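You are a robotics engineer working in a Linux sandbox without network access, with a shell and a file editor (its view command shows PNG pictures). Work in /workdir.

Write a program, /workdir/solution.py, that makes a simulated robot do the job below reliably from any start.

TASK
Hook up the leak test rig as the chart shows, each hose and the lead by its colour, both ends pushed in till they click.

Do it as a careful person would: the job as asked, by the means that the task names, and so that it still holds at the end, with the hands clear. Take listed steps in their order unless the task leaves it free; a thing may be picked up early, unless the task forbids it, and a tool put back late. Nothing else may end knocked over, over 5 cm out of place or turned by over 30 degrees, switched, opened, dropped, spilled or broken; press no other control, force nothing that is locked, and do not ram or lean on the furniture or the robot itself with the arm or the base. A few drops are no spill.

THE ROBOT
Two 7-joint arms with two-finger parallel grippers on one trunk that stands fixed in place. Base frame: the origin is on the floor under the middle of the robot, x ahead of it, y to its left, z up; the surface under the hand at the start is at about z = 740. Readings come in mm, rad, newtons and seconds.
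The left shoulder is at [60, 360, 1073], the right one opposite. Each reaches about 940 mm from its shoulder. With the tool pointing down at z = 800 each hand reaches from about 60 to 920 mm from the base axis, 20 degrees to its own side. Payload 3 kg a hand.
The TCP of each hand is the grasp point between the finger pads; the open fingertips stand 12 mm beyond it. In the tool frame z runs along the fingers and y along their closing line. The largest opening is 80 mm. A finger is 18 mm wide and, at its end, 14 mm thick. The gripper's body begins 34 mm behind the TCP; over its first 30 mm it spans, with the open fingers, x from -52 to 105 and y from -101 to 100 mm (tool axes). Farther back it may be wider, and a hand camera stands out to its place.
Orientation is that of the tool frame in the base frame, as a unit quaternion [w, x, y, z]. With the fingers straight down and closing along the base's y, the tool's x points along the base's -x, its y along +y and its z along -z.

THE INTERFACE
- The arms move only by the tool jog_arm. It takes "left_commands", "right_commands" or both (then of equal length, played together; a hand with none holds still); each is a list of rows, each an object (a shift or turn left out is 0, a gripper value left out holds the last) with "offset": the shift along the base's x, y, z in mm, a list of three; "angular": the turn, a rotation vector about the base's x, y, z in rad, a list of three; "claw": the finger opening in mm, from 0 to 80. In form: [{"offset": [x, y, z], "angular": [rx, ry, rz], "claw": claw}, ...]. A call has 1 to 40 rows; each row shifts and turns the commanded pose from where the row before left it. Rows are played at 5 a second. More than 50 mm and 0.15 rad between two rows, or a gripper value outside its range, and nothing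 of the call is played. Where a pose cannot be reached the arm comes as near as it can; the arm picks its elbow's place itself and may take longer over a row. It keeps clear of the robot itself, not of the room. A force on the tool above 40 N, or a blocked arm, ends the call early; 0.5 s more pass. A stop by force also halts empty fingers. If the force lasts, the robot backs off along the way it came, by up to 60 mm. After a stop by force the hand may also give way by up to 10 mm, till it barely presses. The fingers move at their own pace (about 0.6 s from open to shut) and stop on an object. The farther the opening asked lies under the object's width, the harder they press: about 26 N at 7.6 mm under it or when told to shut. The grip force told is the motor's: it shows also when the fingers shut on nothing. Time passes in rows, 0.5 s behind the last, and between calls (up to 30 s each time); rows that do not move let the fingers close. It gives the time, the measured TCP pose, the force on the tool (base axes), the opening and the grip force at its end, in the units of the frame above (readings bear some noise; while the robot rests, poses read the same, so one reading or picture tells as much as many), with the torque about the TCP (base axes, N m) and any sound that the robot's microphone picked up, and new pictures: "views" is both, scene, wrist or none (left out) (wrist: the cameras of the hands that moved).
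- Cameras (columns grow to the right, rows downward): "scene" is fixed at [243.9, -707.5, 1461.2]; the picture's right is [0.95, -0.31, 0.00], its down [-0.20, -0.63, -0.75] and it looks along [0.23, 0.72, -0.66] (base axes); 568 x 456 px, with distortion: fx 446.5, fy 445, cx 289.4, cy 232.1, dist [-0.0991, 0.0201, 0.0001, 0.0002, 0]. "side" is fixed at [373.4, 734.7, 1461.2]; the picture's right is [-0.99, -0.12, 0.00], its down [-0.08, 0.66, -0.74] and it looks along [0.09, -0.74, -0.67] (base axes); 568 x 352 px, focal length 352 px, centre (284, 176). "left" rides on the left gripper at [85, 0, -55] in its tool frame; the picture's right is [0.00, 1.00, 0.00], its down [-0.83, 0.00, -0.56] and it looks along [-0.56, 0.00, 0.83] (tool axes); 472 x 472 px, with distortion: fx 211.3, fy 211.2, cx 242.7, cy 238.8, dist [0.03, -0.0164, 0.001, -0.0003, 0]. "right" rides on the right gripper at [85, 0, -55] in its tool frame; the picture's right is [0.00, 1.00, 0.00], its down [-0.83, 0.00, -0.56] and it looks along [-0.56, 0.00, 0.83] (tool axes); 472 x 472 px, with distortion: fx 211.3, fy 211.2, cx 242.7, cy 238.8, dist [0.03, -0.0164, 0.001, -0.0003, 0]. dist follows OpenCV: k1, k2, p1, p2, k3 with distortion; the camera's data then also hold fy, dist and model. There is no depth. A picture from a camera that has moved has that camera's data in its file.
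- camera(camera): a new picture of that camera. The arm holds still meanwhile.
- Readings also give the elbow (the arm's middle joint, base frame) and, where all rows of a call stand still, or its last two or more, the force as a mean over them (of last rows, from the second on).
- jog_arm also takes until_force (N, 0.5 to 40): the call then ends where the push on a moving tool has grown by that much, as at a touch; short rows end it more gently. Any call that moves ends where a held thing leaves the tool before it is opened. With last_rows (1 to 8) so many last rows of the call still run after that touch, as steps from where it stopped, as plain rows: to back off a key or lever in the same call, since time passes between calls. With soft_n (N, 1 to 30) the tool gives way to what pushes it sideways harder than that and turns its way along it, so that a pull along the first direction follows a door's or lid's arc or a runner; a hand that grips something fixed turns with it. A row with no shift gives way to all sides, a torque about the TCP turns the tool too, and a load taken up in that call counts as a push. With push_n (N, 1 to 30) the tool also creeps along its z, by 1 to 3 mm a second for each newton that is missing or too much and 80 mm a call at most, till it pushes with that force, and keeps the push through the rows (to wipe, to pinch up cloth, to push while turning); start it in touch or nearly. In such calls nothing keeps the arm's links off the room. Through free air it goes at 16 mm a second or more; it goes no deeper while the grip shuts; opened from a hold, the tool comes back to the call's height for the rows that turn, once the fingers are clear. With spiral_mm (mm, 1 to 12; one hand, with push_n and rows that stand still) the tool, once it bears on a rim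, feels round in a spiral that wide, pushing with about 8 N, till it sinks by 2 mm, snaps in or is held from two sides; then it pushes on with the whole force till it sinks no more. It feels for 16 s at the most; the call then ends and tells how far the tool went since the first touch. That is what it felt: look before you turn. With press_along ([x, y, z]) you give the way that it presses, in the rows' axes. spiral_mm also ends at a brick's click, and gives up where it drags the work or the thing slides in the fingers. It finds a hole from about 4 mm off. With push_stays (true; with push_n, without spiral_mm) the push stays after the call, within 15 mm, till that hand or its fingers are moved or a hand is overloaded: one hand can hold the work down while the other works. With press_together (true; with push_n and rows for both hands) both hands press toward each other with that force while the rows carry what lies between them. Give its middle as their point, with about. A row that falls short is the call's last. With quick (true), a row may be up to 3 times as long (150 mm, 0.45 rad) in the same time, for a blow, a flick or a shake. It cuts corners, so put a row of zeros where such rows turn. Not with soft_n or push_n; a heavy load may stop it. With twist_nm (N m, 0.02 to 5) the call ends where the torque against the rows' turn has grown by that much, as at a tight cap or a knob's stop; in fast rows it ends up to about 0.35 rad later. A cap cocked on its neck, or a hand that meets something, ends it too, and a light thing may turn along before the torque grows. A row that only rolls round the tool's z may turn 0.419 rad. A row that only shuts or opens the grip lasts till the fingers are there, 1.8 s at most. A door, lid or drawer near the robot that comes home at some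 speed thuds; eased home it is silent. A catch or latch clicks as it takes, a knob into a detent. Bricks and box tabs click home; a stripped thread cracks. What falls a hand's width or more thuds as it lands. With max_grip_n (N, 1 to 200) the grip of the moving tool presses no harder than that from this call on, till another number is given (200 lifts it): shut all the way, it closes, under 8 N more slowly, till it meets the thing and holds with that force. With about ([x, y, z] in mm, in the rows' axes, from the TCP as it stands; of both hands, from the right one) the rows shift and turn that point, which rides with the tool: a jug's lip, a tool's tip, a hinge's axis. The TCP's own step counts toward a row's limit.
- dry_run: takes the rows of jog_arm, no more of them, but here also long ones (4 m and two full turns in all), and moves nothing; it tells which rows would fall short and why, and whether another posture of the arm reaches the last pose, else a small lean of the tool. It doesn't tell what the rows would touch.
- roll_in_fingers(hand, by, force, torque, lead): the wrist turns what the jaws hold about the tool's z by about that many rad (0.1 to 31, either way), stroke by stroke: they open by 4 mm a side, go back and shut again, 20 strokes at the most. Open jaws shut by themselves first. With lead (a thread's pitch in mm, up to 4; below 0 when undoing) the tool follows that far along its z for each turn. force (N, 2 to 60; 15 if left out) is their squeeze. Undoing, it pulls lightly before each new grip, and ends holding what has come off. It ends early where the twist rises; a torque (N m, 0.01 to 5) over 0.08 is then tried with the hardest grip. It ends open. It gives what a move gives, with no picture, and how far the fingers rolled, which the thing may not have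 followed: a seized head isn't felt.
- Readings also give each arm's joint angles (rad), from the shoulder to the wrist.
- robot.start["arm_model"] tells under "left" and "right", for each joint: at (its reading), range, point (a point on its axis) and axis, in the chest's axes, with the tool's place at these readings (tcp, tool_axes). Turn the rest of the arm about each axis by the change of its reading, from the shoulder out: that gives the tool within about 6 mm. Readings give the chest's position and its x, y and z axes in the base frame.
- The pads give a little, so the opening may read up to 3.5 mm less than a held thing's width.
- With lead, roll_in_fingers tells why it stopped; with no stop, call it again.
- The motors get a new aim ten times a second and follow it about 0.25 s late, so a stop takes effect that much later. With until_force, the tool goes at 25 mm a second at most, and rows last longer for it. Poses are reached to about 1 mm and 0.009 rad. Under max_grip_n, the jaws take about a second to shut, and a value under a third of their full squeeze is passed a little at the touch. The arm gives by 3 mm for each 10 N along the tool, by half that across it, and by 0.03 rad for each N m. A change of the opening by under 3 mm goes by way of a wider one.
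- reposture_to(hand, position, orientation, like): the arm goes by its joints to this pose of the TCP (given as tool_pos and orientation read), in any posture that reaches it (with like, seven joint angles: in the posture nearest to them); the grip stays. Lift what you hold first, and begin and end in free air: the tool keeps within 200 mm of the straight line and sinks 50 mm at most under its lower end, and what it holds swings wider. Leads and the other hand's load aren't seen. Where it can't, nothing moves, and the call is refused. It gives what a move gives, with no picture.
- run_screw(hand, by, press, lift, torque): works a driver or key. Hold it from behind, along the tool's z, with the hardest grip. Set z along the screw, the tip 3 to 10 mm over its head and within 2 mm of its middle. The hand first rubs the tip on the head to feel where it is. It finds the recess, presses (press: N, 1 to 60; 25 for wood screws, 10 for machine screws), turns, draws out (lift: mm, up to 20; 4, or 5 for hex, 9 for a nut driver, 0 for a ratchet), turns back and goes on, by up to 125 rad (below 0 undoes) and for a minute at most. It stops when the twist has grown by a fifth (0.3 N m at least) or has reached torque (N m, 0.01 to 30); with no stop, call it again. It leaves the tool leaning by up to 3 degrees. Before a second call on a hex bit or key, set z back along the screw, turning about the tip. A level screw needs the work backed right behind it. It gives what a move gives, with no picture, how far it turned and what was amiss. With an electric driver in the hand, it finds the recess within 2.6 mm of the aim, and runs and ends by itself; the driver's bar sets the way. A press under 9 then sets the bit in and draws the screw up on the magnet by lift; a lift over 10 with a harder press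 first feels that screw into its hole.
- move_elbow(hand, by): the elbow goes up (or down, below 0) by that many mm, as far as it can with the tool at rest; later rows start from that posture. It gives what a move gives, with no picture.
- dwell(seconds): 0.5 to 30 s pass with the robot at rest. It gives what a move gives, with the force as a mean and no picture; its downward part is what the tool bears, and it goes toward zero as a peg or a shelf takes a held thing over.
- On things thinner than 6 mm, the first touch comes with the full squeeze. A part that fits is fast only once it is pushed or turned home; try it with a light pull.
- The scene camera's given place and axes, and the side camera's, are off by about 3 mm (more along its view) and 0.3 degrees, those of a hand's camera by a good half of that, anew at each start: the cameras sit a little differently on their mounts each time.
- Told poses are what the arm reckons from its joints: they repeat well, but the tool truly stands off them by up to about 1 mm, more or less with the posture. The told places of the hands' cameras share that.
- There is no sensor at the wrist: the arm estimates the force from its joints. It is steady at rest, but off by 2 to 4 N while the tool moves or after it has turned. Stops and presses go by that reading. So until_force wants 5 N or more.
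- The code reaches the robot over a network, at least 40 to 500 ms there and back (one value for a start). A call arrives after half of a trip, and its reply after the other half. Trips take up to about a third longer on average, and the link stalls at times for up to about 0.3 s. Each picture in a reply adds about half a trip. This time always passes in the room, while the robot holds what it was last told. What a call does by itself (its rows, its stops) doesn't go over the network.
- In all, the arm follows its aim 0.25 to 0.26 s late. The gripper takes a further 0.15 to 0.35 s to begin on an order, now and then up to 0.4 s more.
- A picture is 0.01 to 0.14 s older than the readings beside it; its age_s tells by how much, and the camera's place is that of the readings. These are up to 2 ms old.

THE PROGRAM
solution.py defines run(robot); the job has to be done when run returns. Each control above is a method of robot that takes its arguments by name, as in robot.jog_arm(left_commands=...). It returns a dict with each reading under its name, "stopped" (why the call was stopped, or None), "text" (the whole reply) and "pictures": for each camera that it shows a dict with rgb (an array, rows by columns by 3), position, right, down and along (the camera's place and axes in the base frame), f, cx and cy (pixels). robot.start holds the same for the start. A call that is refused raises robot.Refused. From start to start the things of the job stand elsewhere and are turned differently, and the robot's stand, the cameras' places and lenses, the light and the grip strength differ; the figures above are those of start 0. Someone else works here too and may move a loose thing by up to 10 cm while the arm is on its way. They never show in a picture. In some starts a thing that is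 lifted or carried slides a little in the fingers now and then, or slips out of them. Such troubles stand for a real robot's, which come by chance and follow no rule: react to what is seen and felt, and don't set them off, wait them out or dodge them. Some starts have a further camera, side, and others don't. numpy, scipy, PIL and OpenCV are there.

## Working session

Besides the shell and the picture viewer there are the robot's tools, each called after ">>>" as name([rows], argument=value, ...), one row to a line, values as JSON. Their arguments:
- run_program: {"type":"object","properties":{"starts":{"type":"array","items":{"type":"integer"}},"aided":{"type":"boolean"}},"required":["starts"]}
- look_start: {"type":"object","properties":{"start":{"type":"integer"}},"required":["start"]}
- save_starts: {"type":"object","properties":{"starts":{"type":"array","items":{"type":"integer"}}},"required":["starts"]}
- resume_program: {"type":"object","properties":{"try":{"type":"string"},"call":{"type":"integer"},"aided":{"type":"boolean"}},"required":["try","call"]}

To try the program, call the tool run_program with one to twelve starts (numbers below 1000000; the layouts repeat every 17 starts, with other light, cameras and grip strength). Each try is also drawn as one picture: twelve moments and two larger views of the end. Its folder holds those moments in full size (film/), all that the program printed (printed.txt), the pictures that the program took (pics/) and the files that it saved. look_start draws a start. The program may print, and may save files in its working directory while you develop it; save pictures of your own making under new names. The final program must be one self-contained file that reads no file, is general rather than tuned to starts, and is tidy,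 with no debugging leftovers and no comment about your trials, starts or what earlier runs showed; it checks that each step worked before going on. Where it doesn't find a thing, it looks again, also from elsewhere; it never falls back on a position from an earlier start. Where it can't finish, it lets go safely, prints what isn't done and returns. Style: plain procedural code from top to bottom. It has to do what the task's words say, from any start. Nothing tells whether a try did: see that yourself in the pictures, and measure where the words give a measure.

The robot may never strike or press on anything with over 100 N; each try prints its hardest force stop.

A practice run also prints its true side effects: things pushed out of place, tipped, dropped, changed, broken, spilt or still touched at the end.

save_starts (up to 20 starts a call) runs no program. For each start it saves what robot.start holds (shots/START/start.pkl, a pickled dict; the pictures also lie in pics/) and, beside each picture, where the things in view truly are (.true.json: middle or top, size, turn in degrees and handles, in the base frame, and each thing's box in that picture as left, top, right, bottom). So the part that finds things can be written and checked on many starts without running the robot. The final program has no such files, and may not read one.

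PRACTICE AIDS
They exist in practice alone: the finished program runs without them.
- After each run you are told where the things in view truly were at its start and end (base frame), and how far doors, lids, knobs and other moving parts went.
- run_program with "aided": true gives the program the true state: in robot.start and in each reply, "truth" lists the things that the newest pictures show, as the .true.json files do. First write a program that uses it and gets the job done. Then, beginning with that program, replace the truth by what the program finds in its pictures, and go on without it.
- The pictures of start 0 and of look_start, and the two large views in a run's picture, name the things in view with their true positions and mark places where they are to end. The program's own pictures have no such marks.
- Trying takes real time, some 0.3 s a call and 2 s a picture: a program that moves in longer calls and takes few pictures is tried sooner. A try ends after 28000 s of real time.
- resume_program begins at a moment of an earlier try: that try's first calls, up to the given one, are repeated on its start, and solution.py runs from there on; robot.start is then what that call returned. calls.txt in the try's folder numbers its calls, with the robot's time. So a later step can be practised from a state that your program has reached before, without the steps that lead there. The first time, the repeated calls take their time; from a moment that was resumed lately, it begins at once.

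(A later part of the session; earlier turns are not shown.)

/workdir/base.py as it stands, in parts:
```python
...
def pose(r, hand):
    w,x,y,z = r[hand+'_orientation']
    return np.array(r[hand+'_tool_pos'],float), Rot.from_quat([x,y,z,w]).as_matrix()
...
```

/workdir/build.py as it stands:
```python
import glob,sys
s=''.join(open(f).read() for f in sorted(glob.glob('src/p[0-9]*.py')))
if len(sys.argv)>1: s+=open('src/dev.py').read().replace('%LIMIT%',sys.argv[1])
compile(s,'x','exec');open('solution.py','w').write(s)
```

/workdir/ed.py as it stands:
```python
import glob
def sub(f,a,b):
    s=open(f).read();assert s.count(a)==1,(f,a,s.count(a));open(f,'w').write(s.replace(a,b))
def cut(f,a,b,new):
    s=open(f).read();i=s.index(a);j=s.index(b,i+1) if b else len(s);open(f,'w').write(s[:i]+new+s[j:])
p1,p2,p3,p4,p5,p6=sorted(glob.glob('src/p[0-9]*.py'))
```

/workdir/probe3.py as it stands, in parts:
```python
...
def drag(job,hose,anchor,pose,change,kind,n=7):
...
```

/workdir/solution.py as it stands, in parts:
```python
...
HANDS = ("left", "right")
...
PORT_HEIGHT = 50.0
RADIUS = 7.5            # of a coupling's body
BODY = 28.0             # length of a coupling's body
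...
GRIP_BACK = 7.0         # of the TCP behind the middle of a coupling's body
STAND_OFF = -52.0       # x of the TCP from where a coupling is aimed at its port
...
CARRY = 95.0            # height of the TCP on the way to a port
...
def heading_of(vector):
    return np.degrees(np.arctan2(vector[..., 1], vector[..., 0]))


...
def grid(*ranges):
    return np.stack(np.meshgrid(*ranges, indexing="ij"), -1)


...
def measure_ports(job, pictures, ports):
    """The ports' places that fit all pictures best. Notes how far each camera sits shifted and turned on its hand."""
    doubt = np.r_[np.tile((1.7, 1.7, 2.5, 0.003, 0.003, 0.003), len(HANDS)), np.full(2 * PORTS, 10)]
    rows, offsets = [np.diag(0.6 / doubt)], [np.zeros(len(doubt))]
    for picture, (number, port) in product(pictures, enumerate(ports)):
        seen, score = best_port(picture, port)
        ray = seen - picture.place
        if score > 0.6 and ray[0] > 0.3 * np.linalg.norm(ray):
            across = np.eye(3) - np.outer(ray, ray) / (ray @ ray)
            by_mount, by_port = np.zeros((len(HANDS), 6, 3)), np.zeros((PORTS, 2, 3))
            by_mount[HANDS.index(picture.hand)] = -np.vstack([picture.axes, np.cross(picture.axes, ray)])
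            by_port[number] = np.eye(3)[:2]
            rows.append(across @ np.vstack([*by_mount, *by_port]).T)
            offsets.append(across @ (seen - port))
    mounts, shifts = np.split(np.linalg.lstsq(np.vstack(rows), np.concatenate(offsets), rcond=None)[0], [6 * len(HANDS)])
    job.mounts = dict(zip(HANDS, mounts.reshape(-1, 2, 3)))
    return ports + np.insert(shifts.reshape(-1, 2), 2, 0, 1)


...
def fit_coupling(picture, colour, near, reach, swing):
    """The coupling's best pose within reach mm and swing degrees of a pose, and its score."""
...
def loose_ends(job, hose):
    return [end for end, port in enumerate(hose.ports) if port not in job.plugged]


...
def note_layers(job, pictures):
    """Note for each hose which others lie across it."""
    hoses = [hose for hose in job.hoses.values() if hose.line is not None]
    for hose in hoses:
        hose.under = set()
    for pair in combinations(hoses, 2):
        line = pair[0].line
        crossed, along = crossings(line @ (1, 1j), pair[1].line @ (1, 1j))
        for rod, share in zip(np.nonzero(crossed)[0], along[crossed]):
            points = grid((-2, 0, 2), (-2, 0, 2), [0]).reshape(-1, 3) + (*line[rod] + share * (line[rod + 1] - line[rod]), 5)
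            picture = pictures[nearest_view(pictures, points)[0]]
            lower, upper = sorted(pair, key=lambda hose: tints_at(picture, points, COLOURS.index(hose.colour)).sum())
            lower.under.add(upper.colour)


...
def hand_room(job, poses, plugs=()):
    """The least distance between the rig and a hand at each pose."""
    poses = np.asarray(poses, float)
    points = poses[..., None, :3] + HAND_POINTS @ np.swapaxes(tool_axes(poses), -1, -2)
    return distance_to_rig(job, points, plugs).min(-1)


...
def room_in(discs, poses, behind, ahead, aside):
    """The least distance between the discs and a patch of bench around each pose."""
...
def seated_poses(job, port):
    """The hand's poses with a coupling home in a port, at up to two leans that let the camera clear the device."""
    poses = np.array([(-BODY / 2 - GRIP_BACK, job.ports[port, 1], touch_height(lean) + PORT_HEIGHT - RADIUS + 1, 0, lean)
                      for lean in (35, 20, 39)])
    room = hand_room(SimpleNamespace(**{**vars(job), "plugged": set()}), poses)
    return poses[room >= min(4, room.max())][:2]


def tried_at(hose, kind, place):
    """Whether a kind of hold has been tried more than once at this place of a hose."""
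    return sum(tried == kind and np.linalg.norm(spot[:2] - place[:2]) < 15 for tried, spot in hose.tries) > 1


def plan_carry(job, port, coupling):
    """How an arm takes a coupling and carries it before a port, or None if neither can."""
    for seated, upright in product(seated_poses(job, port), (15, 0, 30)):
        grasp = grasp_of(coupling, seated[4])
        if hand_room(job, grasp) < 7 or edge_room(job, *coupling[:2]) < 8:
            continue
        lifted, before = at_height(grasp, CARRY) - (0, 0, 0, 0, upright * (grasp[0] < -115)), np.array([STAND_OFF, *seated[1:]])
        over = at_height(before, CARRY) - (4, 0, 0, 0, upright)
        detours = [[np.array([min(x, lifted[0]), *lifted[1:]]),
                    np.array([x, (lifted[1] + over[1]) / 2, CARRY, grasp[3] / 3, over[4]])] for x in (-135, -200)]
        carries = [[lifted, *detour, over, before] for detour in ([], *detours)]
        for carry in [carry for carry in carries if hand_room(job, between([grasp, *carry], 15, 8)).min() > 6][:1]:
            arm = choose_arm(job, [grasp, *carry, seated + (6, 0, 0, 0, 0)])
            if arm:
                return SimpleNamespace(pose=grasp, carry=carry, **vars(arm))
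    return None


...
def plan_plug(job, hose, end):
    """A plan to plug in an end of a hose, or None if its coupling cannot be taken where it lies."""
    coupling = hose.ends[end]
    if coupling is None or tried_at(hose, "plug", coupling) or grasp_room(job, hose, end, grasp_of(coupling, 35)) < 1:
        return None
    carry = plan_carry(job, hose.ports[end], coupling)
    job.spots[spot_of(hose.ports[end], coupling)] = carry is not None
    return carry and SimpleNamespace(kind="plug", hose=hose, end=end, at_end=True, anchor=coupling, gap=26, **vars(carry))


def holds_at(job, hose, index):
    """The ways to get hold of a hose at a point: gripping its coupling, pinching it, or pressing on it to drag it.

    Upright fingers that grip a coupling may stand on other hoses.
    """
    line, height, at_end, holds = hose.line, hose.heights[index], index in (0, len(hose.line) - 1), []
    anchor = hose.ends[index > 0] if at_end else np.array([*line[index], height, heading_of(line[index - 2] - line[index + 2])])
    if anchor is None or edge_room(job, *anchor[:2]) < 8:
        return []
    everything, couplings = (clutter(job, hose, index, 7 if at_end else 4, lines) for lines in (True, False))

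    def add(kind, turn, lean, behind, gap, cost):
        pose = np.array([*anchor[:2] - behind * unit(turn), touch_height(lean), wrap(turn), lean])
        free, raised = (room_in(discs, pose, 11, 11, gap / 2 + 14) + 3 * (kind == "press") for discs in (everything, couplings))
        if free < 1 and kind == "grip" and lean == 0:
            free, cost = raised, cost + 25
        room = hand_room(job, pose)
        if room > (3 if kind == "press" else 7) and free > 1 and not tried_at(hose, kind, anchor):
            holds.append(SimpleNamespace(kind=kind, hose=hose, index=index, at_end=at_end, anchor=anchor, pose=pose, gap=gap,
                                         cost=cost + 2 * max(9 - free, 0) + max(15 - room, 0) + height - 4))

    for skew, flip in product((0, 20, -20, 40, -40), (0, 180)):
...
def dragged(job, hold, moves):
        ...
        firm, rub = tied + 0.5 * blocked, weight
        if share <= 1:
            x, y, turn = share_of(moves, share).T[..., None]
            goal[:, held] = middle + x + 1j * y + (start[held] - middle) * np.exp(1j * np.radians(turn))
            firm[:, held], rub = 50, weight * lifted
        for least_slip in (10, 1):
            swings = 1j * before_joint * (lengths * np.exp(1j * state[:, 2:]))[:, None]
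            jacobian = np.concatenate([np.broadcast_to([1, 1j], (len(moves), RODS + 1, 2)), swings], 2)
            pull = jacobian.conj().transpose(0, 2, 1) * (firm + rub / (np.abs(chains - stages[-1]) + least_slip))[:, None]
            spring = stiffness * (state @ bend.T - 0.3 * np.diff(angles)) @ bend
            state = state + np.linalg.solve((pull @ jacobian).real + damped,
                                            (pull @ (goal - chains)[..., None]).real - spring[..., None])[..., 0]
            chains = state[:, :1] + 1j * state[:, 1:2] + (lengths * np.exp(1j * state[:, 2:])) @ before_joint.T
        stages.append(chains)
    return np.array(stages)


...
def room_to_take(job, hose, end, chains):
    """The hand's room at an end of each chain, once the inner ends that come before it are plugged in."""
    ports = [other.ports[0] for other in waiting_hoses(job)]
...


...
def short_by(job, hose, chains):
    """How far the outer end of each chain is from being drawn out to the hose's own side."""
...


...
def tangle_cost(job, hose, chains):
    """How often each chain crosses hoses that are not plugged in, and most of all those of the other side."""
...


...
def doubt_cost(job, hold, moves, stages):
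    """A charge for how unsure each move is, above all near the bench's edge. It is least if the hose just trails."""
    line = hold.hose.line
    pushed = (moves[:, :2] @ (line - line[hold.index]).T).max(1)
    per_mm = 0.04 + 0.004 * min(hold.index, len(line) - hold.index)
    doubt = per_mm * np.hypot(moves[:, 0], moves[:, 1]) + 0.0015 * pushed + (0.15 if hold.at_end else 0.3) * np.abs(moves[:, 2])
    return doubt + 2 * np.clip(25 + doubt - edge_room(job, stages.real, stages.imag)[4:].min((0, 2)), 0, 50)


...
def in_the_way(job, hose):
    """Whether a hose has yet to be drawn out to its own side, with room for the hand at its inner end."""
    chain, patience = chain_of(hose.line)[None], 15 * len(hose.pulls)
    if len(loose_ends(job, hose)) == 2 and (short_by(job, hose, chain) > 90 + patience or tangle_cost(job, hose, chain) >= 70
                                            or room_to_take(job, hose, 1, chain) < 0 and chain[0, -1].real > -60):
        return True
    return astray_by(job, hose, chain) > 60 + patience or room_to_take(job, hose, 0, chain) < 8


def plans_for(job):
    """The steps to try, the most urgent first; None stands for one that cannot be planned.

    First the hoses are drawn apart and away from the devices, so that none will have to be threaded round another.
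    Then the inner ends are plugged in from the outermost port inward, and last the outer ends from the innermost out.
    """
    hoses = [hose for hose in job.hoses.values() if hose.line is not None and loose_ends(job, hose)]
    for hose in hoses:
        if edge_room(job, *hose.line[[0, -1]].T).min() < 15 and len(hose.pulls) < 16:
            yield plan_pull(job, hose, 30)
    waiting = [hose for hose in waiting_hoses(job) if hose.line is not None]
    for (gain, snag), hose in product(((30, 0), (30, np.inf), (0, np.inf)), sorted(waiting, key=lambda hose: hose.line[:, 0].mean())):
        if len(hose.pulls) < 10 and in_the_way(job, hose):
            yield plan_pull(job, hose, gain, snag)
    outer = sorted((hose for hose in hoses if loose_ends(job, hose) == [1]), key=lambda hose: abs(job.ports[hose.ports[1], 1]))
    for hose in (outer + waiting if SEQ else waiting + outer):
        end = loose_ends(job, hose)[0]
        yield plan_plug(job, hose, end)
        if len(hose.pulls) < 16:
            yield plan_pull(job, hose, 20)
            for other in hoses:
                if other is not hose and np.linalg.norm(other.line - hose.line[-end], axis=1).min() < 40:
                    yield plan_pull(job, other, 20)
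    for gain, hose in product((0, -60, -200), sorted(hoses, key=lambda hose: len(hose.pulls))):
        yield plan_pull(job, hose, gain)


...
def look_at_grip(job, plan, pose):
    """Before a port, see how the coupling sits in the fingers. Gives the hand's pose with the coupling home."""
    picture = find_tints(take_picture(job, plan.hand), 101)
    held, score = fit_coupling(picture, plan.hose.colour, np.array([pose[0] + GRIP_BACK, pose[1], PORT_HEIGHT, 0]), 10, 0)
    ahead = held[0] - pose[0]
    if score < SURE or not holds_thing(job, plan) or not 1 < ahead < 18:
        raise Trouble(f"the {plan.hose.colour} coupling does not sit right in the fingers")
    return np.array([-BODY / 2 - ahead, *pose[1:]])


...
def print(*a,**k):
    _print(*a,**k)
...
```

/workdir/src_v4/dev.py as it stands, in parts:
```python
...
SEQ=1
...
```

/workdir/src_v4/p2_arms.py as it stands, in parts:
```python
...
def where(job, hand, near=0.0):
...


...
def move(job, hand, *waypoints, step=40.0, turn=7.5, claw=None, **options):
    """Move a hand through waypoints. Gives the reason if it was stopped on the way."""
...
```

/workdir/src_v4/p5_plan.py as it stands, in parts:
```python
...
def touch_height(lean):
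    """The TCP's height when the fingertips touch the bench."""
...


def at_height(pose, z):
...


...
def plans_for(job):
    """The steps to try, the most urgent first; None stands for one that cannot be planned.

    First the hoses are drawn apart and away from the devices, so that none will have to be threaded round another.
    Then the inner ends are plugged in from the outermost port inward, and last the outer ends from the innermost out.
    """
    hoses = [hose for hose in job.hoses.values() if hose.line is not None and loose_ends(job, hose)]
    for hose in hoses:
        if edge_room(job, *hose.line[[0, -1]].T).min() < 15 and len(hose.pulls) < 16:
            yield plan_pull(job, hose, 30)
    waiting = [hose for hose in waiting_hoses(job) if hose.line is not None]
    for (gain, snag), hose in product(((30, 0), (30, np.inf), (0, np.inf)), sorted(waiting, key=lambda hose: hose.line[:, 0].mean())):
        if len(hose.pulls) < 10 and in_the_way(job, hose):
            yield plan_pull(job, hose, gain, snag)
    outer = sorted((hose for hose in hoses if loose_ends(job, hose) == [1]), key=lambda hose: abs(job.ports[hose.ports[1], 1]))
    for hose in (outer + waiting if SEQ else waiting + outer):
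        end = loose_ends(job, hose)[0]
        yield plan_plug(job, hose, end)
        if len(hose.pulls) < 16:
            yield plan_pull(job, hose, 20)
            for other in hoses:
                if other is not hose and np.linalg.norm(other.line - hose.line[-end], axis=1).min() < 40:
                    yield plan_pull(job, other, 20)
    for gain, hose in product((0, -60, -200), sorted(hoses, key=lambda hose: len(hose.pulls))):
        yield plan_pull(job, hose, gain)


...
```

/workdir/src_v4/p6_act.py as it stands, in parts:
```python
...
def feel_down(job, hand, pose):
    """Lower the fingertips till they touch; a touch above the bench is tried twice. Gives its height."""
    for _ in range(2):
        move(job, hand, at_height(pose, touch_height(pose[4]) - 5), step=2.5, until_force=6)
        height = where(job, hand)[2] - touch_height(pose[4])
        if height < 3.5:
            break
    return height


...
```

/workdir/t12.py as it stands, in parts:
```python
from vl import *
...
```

```bash
cd /workdir; cat t33.py; python t33.py 022 | cut -c1-200 | head -70
```

```text
from t12 import *
import re
for f in sorted(glob.glob(f'runs/{sys.argv[1]}_*/log.pkl')):
    LOG,_=pickle.load(open(f,'rb'));txt=open(f[:-3]+'txt').read().split('\n#')[1:]
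    for n,(a,b) in enumerate(zip(LOG,LOG[1:])):
        p=a['plan']
        if p is None or p.kind=='plug' or n>=len(txt): continue
        h0,h1=a['hoses'][p.hose.colour],b['hoses'][p.hose.colour]
        pl=h0.ports[0] in a['plugged']
        if not(p.kind=='press' or pl and p.kind=='pinch' or '!!' in txt[n]): continue
        if f[14:16]=='76' and n>24: continue
        got=None if h1.line is None else (h1.line[round(p.index*(len(h1.line)-1)/(len(h0.line)-1))]-h0.line[p.index]).round().astype(int).tolist()
        t=re.findall(r'touch (\S+)',txt[n]);F=re.findall(r"until_force': 20.*?F (\[.*?\])",txt[n]);fit=re.findall(r'fit(?:hose)? \w+ (?:10 )?(\[.*?\] \S+)',txt[n])
        print(f[14:16],n,describe(p),'P' if pl else '-',p.pose[[0,3,4]].round().astype(int).tolist(),'ask',(p.carry[-1]-p.pose)[:2].round().astype(int).tolist(),'got',got,'t',t[:1],F,re.findall(r'!! Looking again: (.{0,32})',txt[n]),fit[0].split()[-1] if fit else '')
81 3 blu:pres16L - [-63, -180, -20] ask [-109, 47] got [-111, 47] t ['5.1'] ['[2.2, -4.6, 5.3]'] [] 0.91
82 4 bla:pres43R - [-21, 0, 35] ask [-106, -326] got [-2, -2] t ['2.5'] ['[1.1, -0.4, 1.0]'] [] 0.81
82 5 bla:pres43R - [-23, 0, 35] ask [-119, -312] got [-120, -314] t ['3.0'] ['[-1.4, 4.4, 7.7]'] [] 0.81
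82 11 bla:pres35R - [-151, 24, 0] ask [23, -15] got [19, -15] t ['4.9'] ['[-4.5, 2.2, 7.6]'] [] 0.93
85 1 red:pres41R - [-76, -165, 0] ask [1, -174] got [0, -175] t ['5.1'] ['[-1.1, 4.6, 4.9]'] [] 0.86
85 6 bla:pres36R - [-50, -180, -20] ask [-18, -351] got [-17, -347] t ['1.6'] ['[-0.1, 4.7, 6.9]'] [] 0.9
85 7 bla:pres4R - [-52, -180, -20] ask [-88, 21] got [-85, 23] t ['3.4'] ['[-0.6, -3.1, 2.9]'] [] 0.94
86 4 bla:pres27L - [-30, -180, -29] ask [-82, -74] got [-19, -1] t ['2.5'] ['[0.3, -1.1, 0.3]'] [] 0.95
86 5 bla:pres36R - [-34, -180, -29] ask [-83, -470] got [-74, -257] t ['1.8'] ['[0.8, 0.6, 1.0]'] ['the right hand did not get where'] 0.92
86 6 bla:pres41R - [-60, -180, -20] ask [-43, -277] got [-40, -276] t ['3.8'] ['[2.5, 2.3, 5.9]'] [] 0.89
87 3 bla:pres43R - [-74, -161, 0] ask [-56, -379] got [-53, -375] t ['3.9'] ['[1.5, 2.2, 5.2]'] [] 0.78
87 5 red:pres26R - [-157, 166, 0] ask [-76, 20] got [-71, 13] t ['4.9'] ['[-0.9, -2.4, 6.6]'] [] 0.93
89 6 blu:pres40L - [-87, -171, 0] ask [-88, 362] got [-90, 366] t ['5.1'] ['[-0.4, -3.9, 9.3]'] [] 0.69
89 7 bla:pres42L - [-34, -180, -29] ask [-98, -290] got [-97, -284] t ['3.7'] ['[-2.0, 1.7, 5.2]'] [] 0.94
89 10 bla:pinc29R P [-130, 93, 0] ask [-1, 30] got [-5, 30] t ['0.5'] [] [] 0.9
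89 13 blu:pinc28L P [-200, -77, 0] ask [9, -42] got [-12, -31] t ['0.3'] [] [] 0.69
90 3 red:pres4R - [-69, -180, -20] ask [-60, 5] got [-58, 7] t ['4.2'] ['[0.3, -4.5, 4.7]'] [] 0.94
90 7 gre:pres16R - [-146, 148, 0] ask [-47, 41] got [-48, 41] t ['5.2'] ['[-0.8, -4.1, 6.0]'] [] 0.81
90 11 red:pres15R - [-119, -179, 0] ask [41, 4] got [10, 0] t ['4.9'] ['[-0.7, -1.8, 7.3]'] ['the right hand did not get where'] 0.76
90 17 bla:pres43R P [-219, 178, 0] ask [-21, 20] got [-21, 18] t ['4.8'] ['[-0.5, -1.3, 8.6]'] [] 0.87
90 23 gre:pinc33R P [-191, 80, 0] ask [-32, 38] got [-34, 40] t ['0.4'] [] [] 0.63
91 2 gre:pres36L - [-78, -180, 0] ask [-118, -172] got [-116, -172] t ['4.9'] ['[-0.6, 5.4, 4.2]'] [] 0.77
91 4 bla:pres41R - [-37, -180, -29] ask [-76, -375] got [-72, -374] t ['1.8'] ['[0.1, 3.2, 5.6]'] [] 0.92
91 11 gre:pinc39R P [-188, 98, 0] ask [41, 0] got [37, -1] t ['0.3'] [] [] 0.76
92 12 bla:pres45R - [-28, 0, 35] ask [-80, -301] got [-83, -305] t ['4.2'] ['[0.6, 4.4, 7.8]'] [] 0.82
92 15 bla:pres17R - [-52, -180, -20] ask [-131, -27] got [-126, -28] t ['2.9'] ['[1.7, 4.5, 3.8]'] [] 0.81
92 18 bla:pres6R - [-129, 147, 0] ask [-36, 46] got [-30, 43] t ['4.0'] ['[-1.7, -3.6, 3.9]'] [] 0.88
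92 19 gre:pres9R - [-170, 154, 0] ask [-37, -9] got [-33, -6] t ['4.8'] ['[0.8, 3.1, 4.6]'] [] 0.91
93 3 bla:pres42R - [-88, -177, 0] ask [-34, -364] got [-34, -365] t ['4.3'] ['[1.3, 3.0, 5.1]'] [] 0.82
93 11 blu:pinc33L P [-188, -106, 0] ask [25, -4] got [19, -4] t ['0.9'] [] [] 0.75
94 4 bla:pres41R - [-57, -180, -20] ask [-40, -439] got [-39, -437] t ['1.6'] ['[0.5, 3.6, 4.6]', '[-1.5, 2.6, 6.5]'] [] 0.89
94 5 bla:pres9R - [-85, 180, 0] ask [-54, 9] got [-50, 9] t ['4.1'] ['[1.0, -3.6, 6.4]'] [] 0.8
96 4 red:pres40R - [-91, -172, 0] ask [-70, -262] got [-69, -156] t ['5.7'] ['[-1.4, -1.5, 4.7]'] ['the right hand did not get where'] 0.84
96 8 bla:pres44L - [-33, -180, -29] ask [-32, -164] got [-32, -160] t ['3.7'] ['[0.4, 1.3, 6.0]'] [] 0.89
96 9 bla:pres26R - [-77, -180, -29] ask [14, -320] got [17, -318] t ['2.1'] ['[0.4, 2.2, 7.7]'] [] 0.92
96 10 bla:pres9L - [-67, -177, 0] ask [-94, 8] got [-88, 7] t ['3.7'] ['[1.4, -2.1, 3.0]'] [] 0.79
96 15 blu:pres41R - [-38, -180, -29] ask [-96, 79] got [-95, 78] t ['3.1'] ['[-0.8, -1.9, 8.5]'] [] 0.96
```

```bash
cd /workdir; python - <<'E'
from ed import *
sub(p5,"for hose in (outer + waiting if SEQ else waiting + outer):","for hose in outer + waiting:")
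sub(p5,"Then the inner ends are plugged in from the outermost port inward, and last the outer ends from the innermost out.",
       "Then one hose after another is plugged in, its inner end first, beginning with the outermost of the inner ports.")
sub(p6,'''    """Lower the fingertips till they touch; a touch above the bench is tried twice. Gives its height."""
    for _ in range(2):
        move(job, hand, at_height(pose, touch_height(pose[4]) - 5), step=2.5, until_force=6)
        height = where(job, hand)[2] - touch_height(pose[4])
        if height < 3.5:
            break
    return height
''','''    """Lower the fingertips till they touch, slowest at the bench; a touch above it is tried twice. Gives its height."""
    bench, height = touch_height(pose[4]), 3
    for _ in range(2):
        move(job, hand, *(at_height(pose, bench + z) for z in np.arange(3, -6, -1)), step=2.5, until_force=6)
        height = where(job, hand)[2] - bench
        if height < 3.5:
            break
    return height
'''.replace("bench, height = touch_height(pose[4]), 3","bench = touch_height(pose[4])"))
sub('src/dev.py','SEQ=1\n','')
E
awk 'length>120{print FILENAME":"FNR": "length}' src/p*.py
```

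```text
src/p3_rig.py:63: 121
src/p4_hoses.py:195: 125
src/p5_plan.py:71: 121
src/p5_plan.py:88: 128
src/p5_plan.py:120: 122
src/p5_plan.py:129: 128
src/p5_plan.py:136: 128
src/p5_plan.py:141: 125
src/p5_plan.py:225: 122
src/p5_plan.py:342: 128
src/p5_plan.py:393: 125
src/p5_plan.py:410: 134
src/p5_plan.py:413: 127
src/p6_act.py:93: 122
```

```bash
cd /workdir; python - <<'E'
from ed import *
sub(p3,"""    mounts, shifts = np.split(np.linalg.lstsq(np.vstack(rows), np.concatenate(offsets), rcond=None)[0], [6 * len(HANDS)])
""","""    fitted = np.linalg.lstsq(np.vstack(rows), np.concatenate(offsets), rcond=None)[0]
    mounts, shifts = np.split(fitted, [6 * len(HANDS)])
""")
sub(p4,"""            points = grid((-2, 0, 2), (-2, 0, 2), [0]).reshape(-1, 3) + (*line[rod] + share * (line[rod + 1] - line[rod]), 5)
""","""            points = line[rod] + share * (line[rod + 1] - line[rod]) + grid((-2, 0, 2), (-2, 0, 2)).reshape(-1, 2)
            points = np.insert(points, 2, 5, 1)
""")
sub(p5,"""    poses = np.array([(-BODY / 2 - GRIP_BACK, job.ports[port, 1], touch_height(lean) + PORT_HEIGHT - RADIUS + 1, 0, lean)
                      for lean in (35, 20, 39)])
""","""    x, y, rise = -BODY / 2 - GRIP_BACK, job.ports[port, 1], PORT_HEIGHT - RADIUS + 1
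    poses = np.array([(x, y, touch_height(lean) + rise, 0, lean) for lean in (35, 20, 39)])
""")
sub(p5,"""        lifted, before = at_height(grasp, CARRY) - (0, 0, 0, 0, upright * (grasp[0] < -115)), np.array([STAND_OFF, *seated[1:]])
""","""        lifted = at_height(grasp, CARRY) - (0, 0, 0, 0, upright * (grasp[0] < -115))
        before = np.array([STAND_OFF, *seated[1:]])
""")
sub(p5,"""    return carry and SimpleNamespace(kind="plug", hose=hose, end=end, at_end=True, anchor=coupling, gap=26, **vars(carry))
""","""    if carry is None:
        return None
    return SimpleNamespace(kind="plug", hose=hose, end=end, at_end=True, anchor=coupling, gap=26, **vars(carry))
""")
sub(p5,"""    anchor = hose.ends[index > 0] if at_end else np.array([*line[index], height, heading_of(line[index - 2] - line[index + 2])])
""","""    if at_end:
        anchor = hose.ends[index > 0]
    else:
        anchor = np.array([*line[index], height, heading_of(line[index - 2] - line[index + 2])])
""")
sub(p5,"""        free, raised = (room_in(discs, pose, 11, 11, gap / 2 + 14) + 3 * (kind == "press") for discs in (everything, couplings))
        if free < 1 and kind == "grip" and lean == 0:
            free, cost = raised, cost + 25
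        room = hand_room(job, pose)
        if room > (3 if kind == "press" else 7) and free > 1 and not tried_at(hose, kind, anchor):
            holds.append(SimpleNamespace(kind=kind, hose=hose, index=index, at_end=at_end, anchor=anchor, pose=pose, gap=gap,
                                         cost=cost + 2 * max(9 - free, 0) + max(15 - room, 0) + height - 4))
""","""        free = room_in(everything, pose, 11, 11, gap / 2 + 14) + 3 * (kind == "press")
        if free < 1 and kind == "grip" and lean == 0:
            free, cost = room_in(couplings, pose, 11, 11, gap / 2 + 14), cost + 25
        room = hand_room(job, pose)
        if room > (3 if kind == "press" else 7) and free > 1 and not tried_at(hose, kind, anchor):
            cost += 2 * max(9 - free, 0) + max(15 - room, 0) + height - 4
            holds.append(SimpleNamespace(kind=kind, hose=hose, index=index, at_end=at_end, anchor=anchor, pose=pose,
                                         gap=gap, cost=cost))
""")
sub(p5,"""            pull = jacobian.conj().transpose(0, 2, 1) * (firm + rub / (np.abs(chains - stages[-1]) + least_slip))[:, None]
""","""            drag = firm + rub / (np.abs(chains - stages[-1]) + least_slip)
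            force = jacobian.conj().transpose(0, 2, 1) * drag[:, None]
""")
sub(p5,"""np.linalg.solve((pull @ jacobian).real + damped,
                                            (pull @ (goal""","""np.linalg.solve((force @ jacobian).real + damped,
                                            (force @ (goal""")
sub(p5,"""    per_mm = 0.04 + 0.004 * min(hold.index, len(line) - hold.index)
    doubt = per_mm * np.hypot(moves[:, 0], moves[:, 1]) + 0.0015 * pushed + (0.15 if hold.at_end else 0.3) * np.abs(moves[:, 2])
""","""    per_mm, per_degree = 0.04 + 0.004 * min(hold.index, len(line) - hold.index), 0.15 if hold.at_end else 0.3
    doubt = per_mm * np.hypot(moves[:, 0], moves[:, 1]) + 0.0015 * pushed + per_degree * np.abs(moves[:, 2])
""")
sub(p5,"""    if len(loose_ends(job, hose)) == 2 and (short_by(job, hose, chain) > 90 + patience or tangle_cost(job, hose, chain) >= 70
                                            or room_to_take(job, hose, 1, chain) < 0 and chain[0, -1].real > -60):
        return True
""","""    if len(loose_ends(job, hose)) == 2:
        cramped = room_to_take(job, hose, 1, chain) < 0 and chain[0, -1].real > -60
        if cramped or short_by(job, hose, chain) > 90 + patience or tangle_cost(job, hose, chain) >= 70:
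            return True
""")
sub(p5,"""    for (gain, snag), hose in product(((30, 0), (30, np.inf), (0, np.inf)), sorted(waiting, key=lambda hose: hose.line[:, 0].mean())):
""","""    front_first = sorted(waiting, key=lambda hose: hose.line[:, 0].mean())
    for (gain, snag), hose in product(((30, 0), (30, np.inf), (0, np.inf)), front_first):
""")
sub(p5,"""    outer = sorted((hose for hose in hoses if loose_ends(job, hose) == [1]), key=lambda hose: abs(job.ports[hose.ports[1], 1]))
    for hose in outer + waiting:
""","""    half_done = [hose for hose in hoses if loose_ends(job, hose) == [1]]
    for hose in sorted(half_done, key=lambda hose: abs(job.ports[hose.ports[1], 1])) + waiting:
""")
sub(p6,"""    held, score = fit_coupling(picture, plan.hose.colour, np.array([pose[0] + GRIP_BACK, pose[1], PORT_HEIGHT, 0]), 10, 0)
""","""    expected = np.array([pose[0] + GRIP_BACK, pose[1], PORT_HEIGHT, 0])
    held, score = fit_coupling(picture, plan.hose.colour, expected, 10, 0)
""")
E
awk 'length>120{print FILENAME":"FNR": "length}' src/p*.py; python build.py; python -m pyflakes solution.py 2>&1 | head; python - <<'E'
import ast,re
s=open('/workdir/solution.py').read();t=ast.parse(s)
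names=[n.name for n in t.body if isinstance(n,(ast.FunctionDef,ast.ClassDef))]+[n.targets[0].id for n in t.body if isinstance(n,ast.Assign)]+[a.asname or a.name for n in t.body if isinstance(n,(ast.Import,ast.ImportFrom)) for a in n.names]
print([n for n in names if len(re.findall(r'\b'+n+r'\b',s))<2], len(s.splitlines()))
E
python build.py 60; cat v/r_b.txt | cut -c1-60 | tail -n +17
```

```text
python3.13: No module named pyflakes
[] 1504
136: plugged 10 steps 20 cpu 72 edge 14 o=[509, -13]  gre.gr
135: plugged 10 steps 33 cpu 144 edge 32 o=[509, 87]  blu.pi
```

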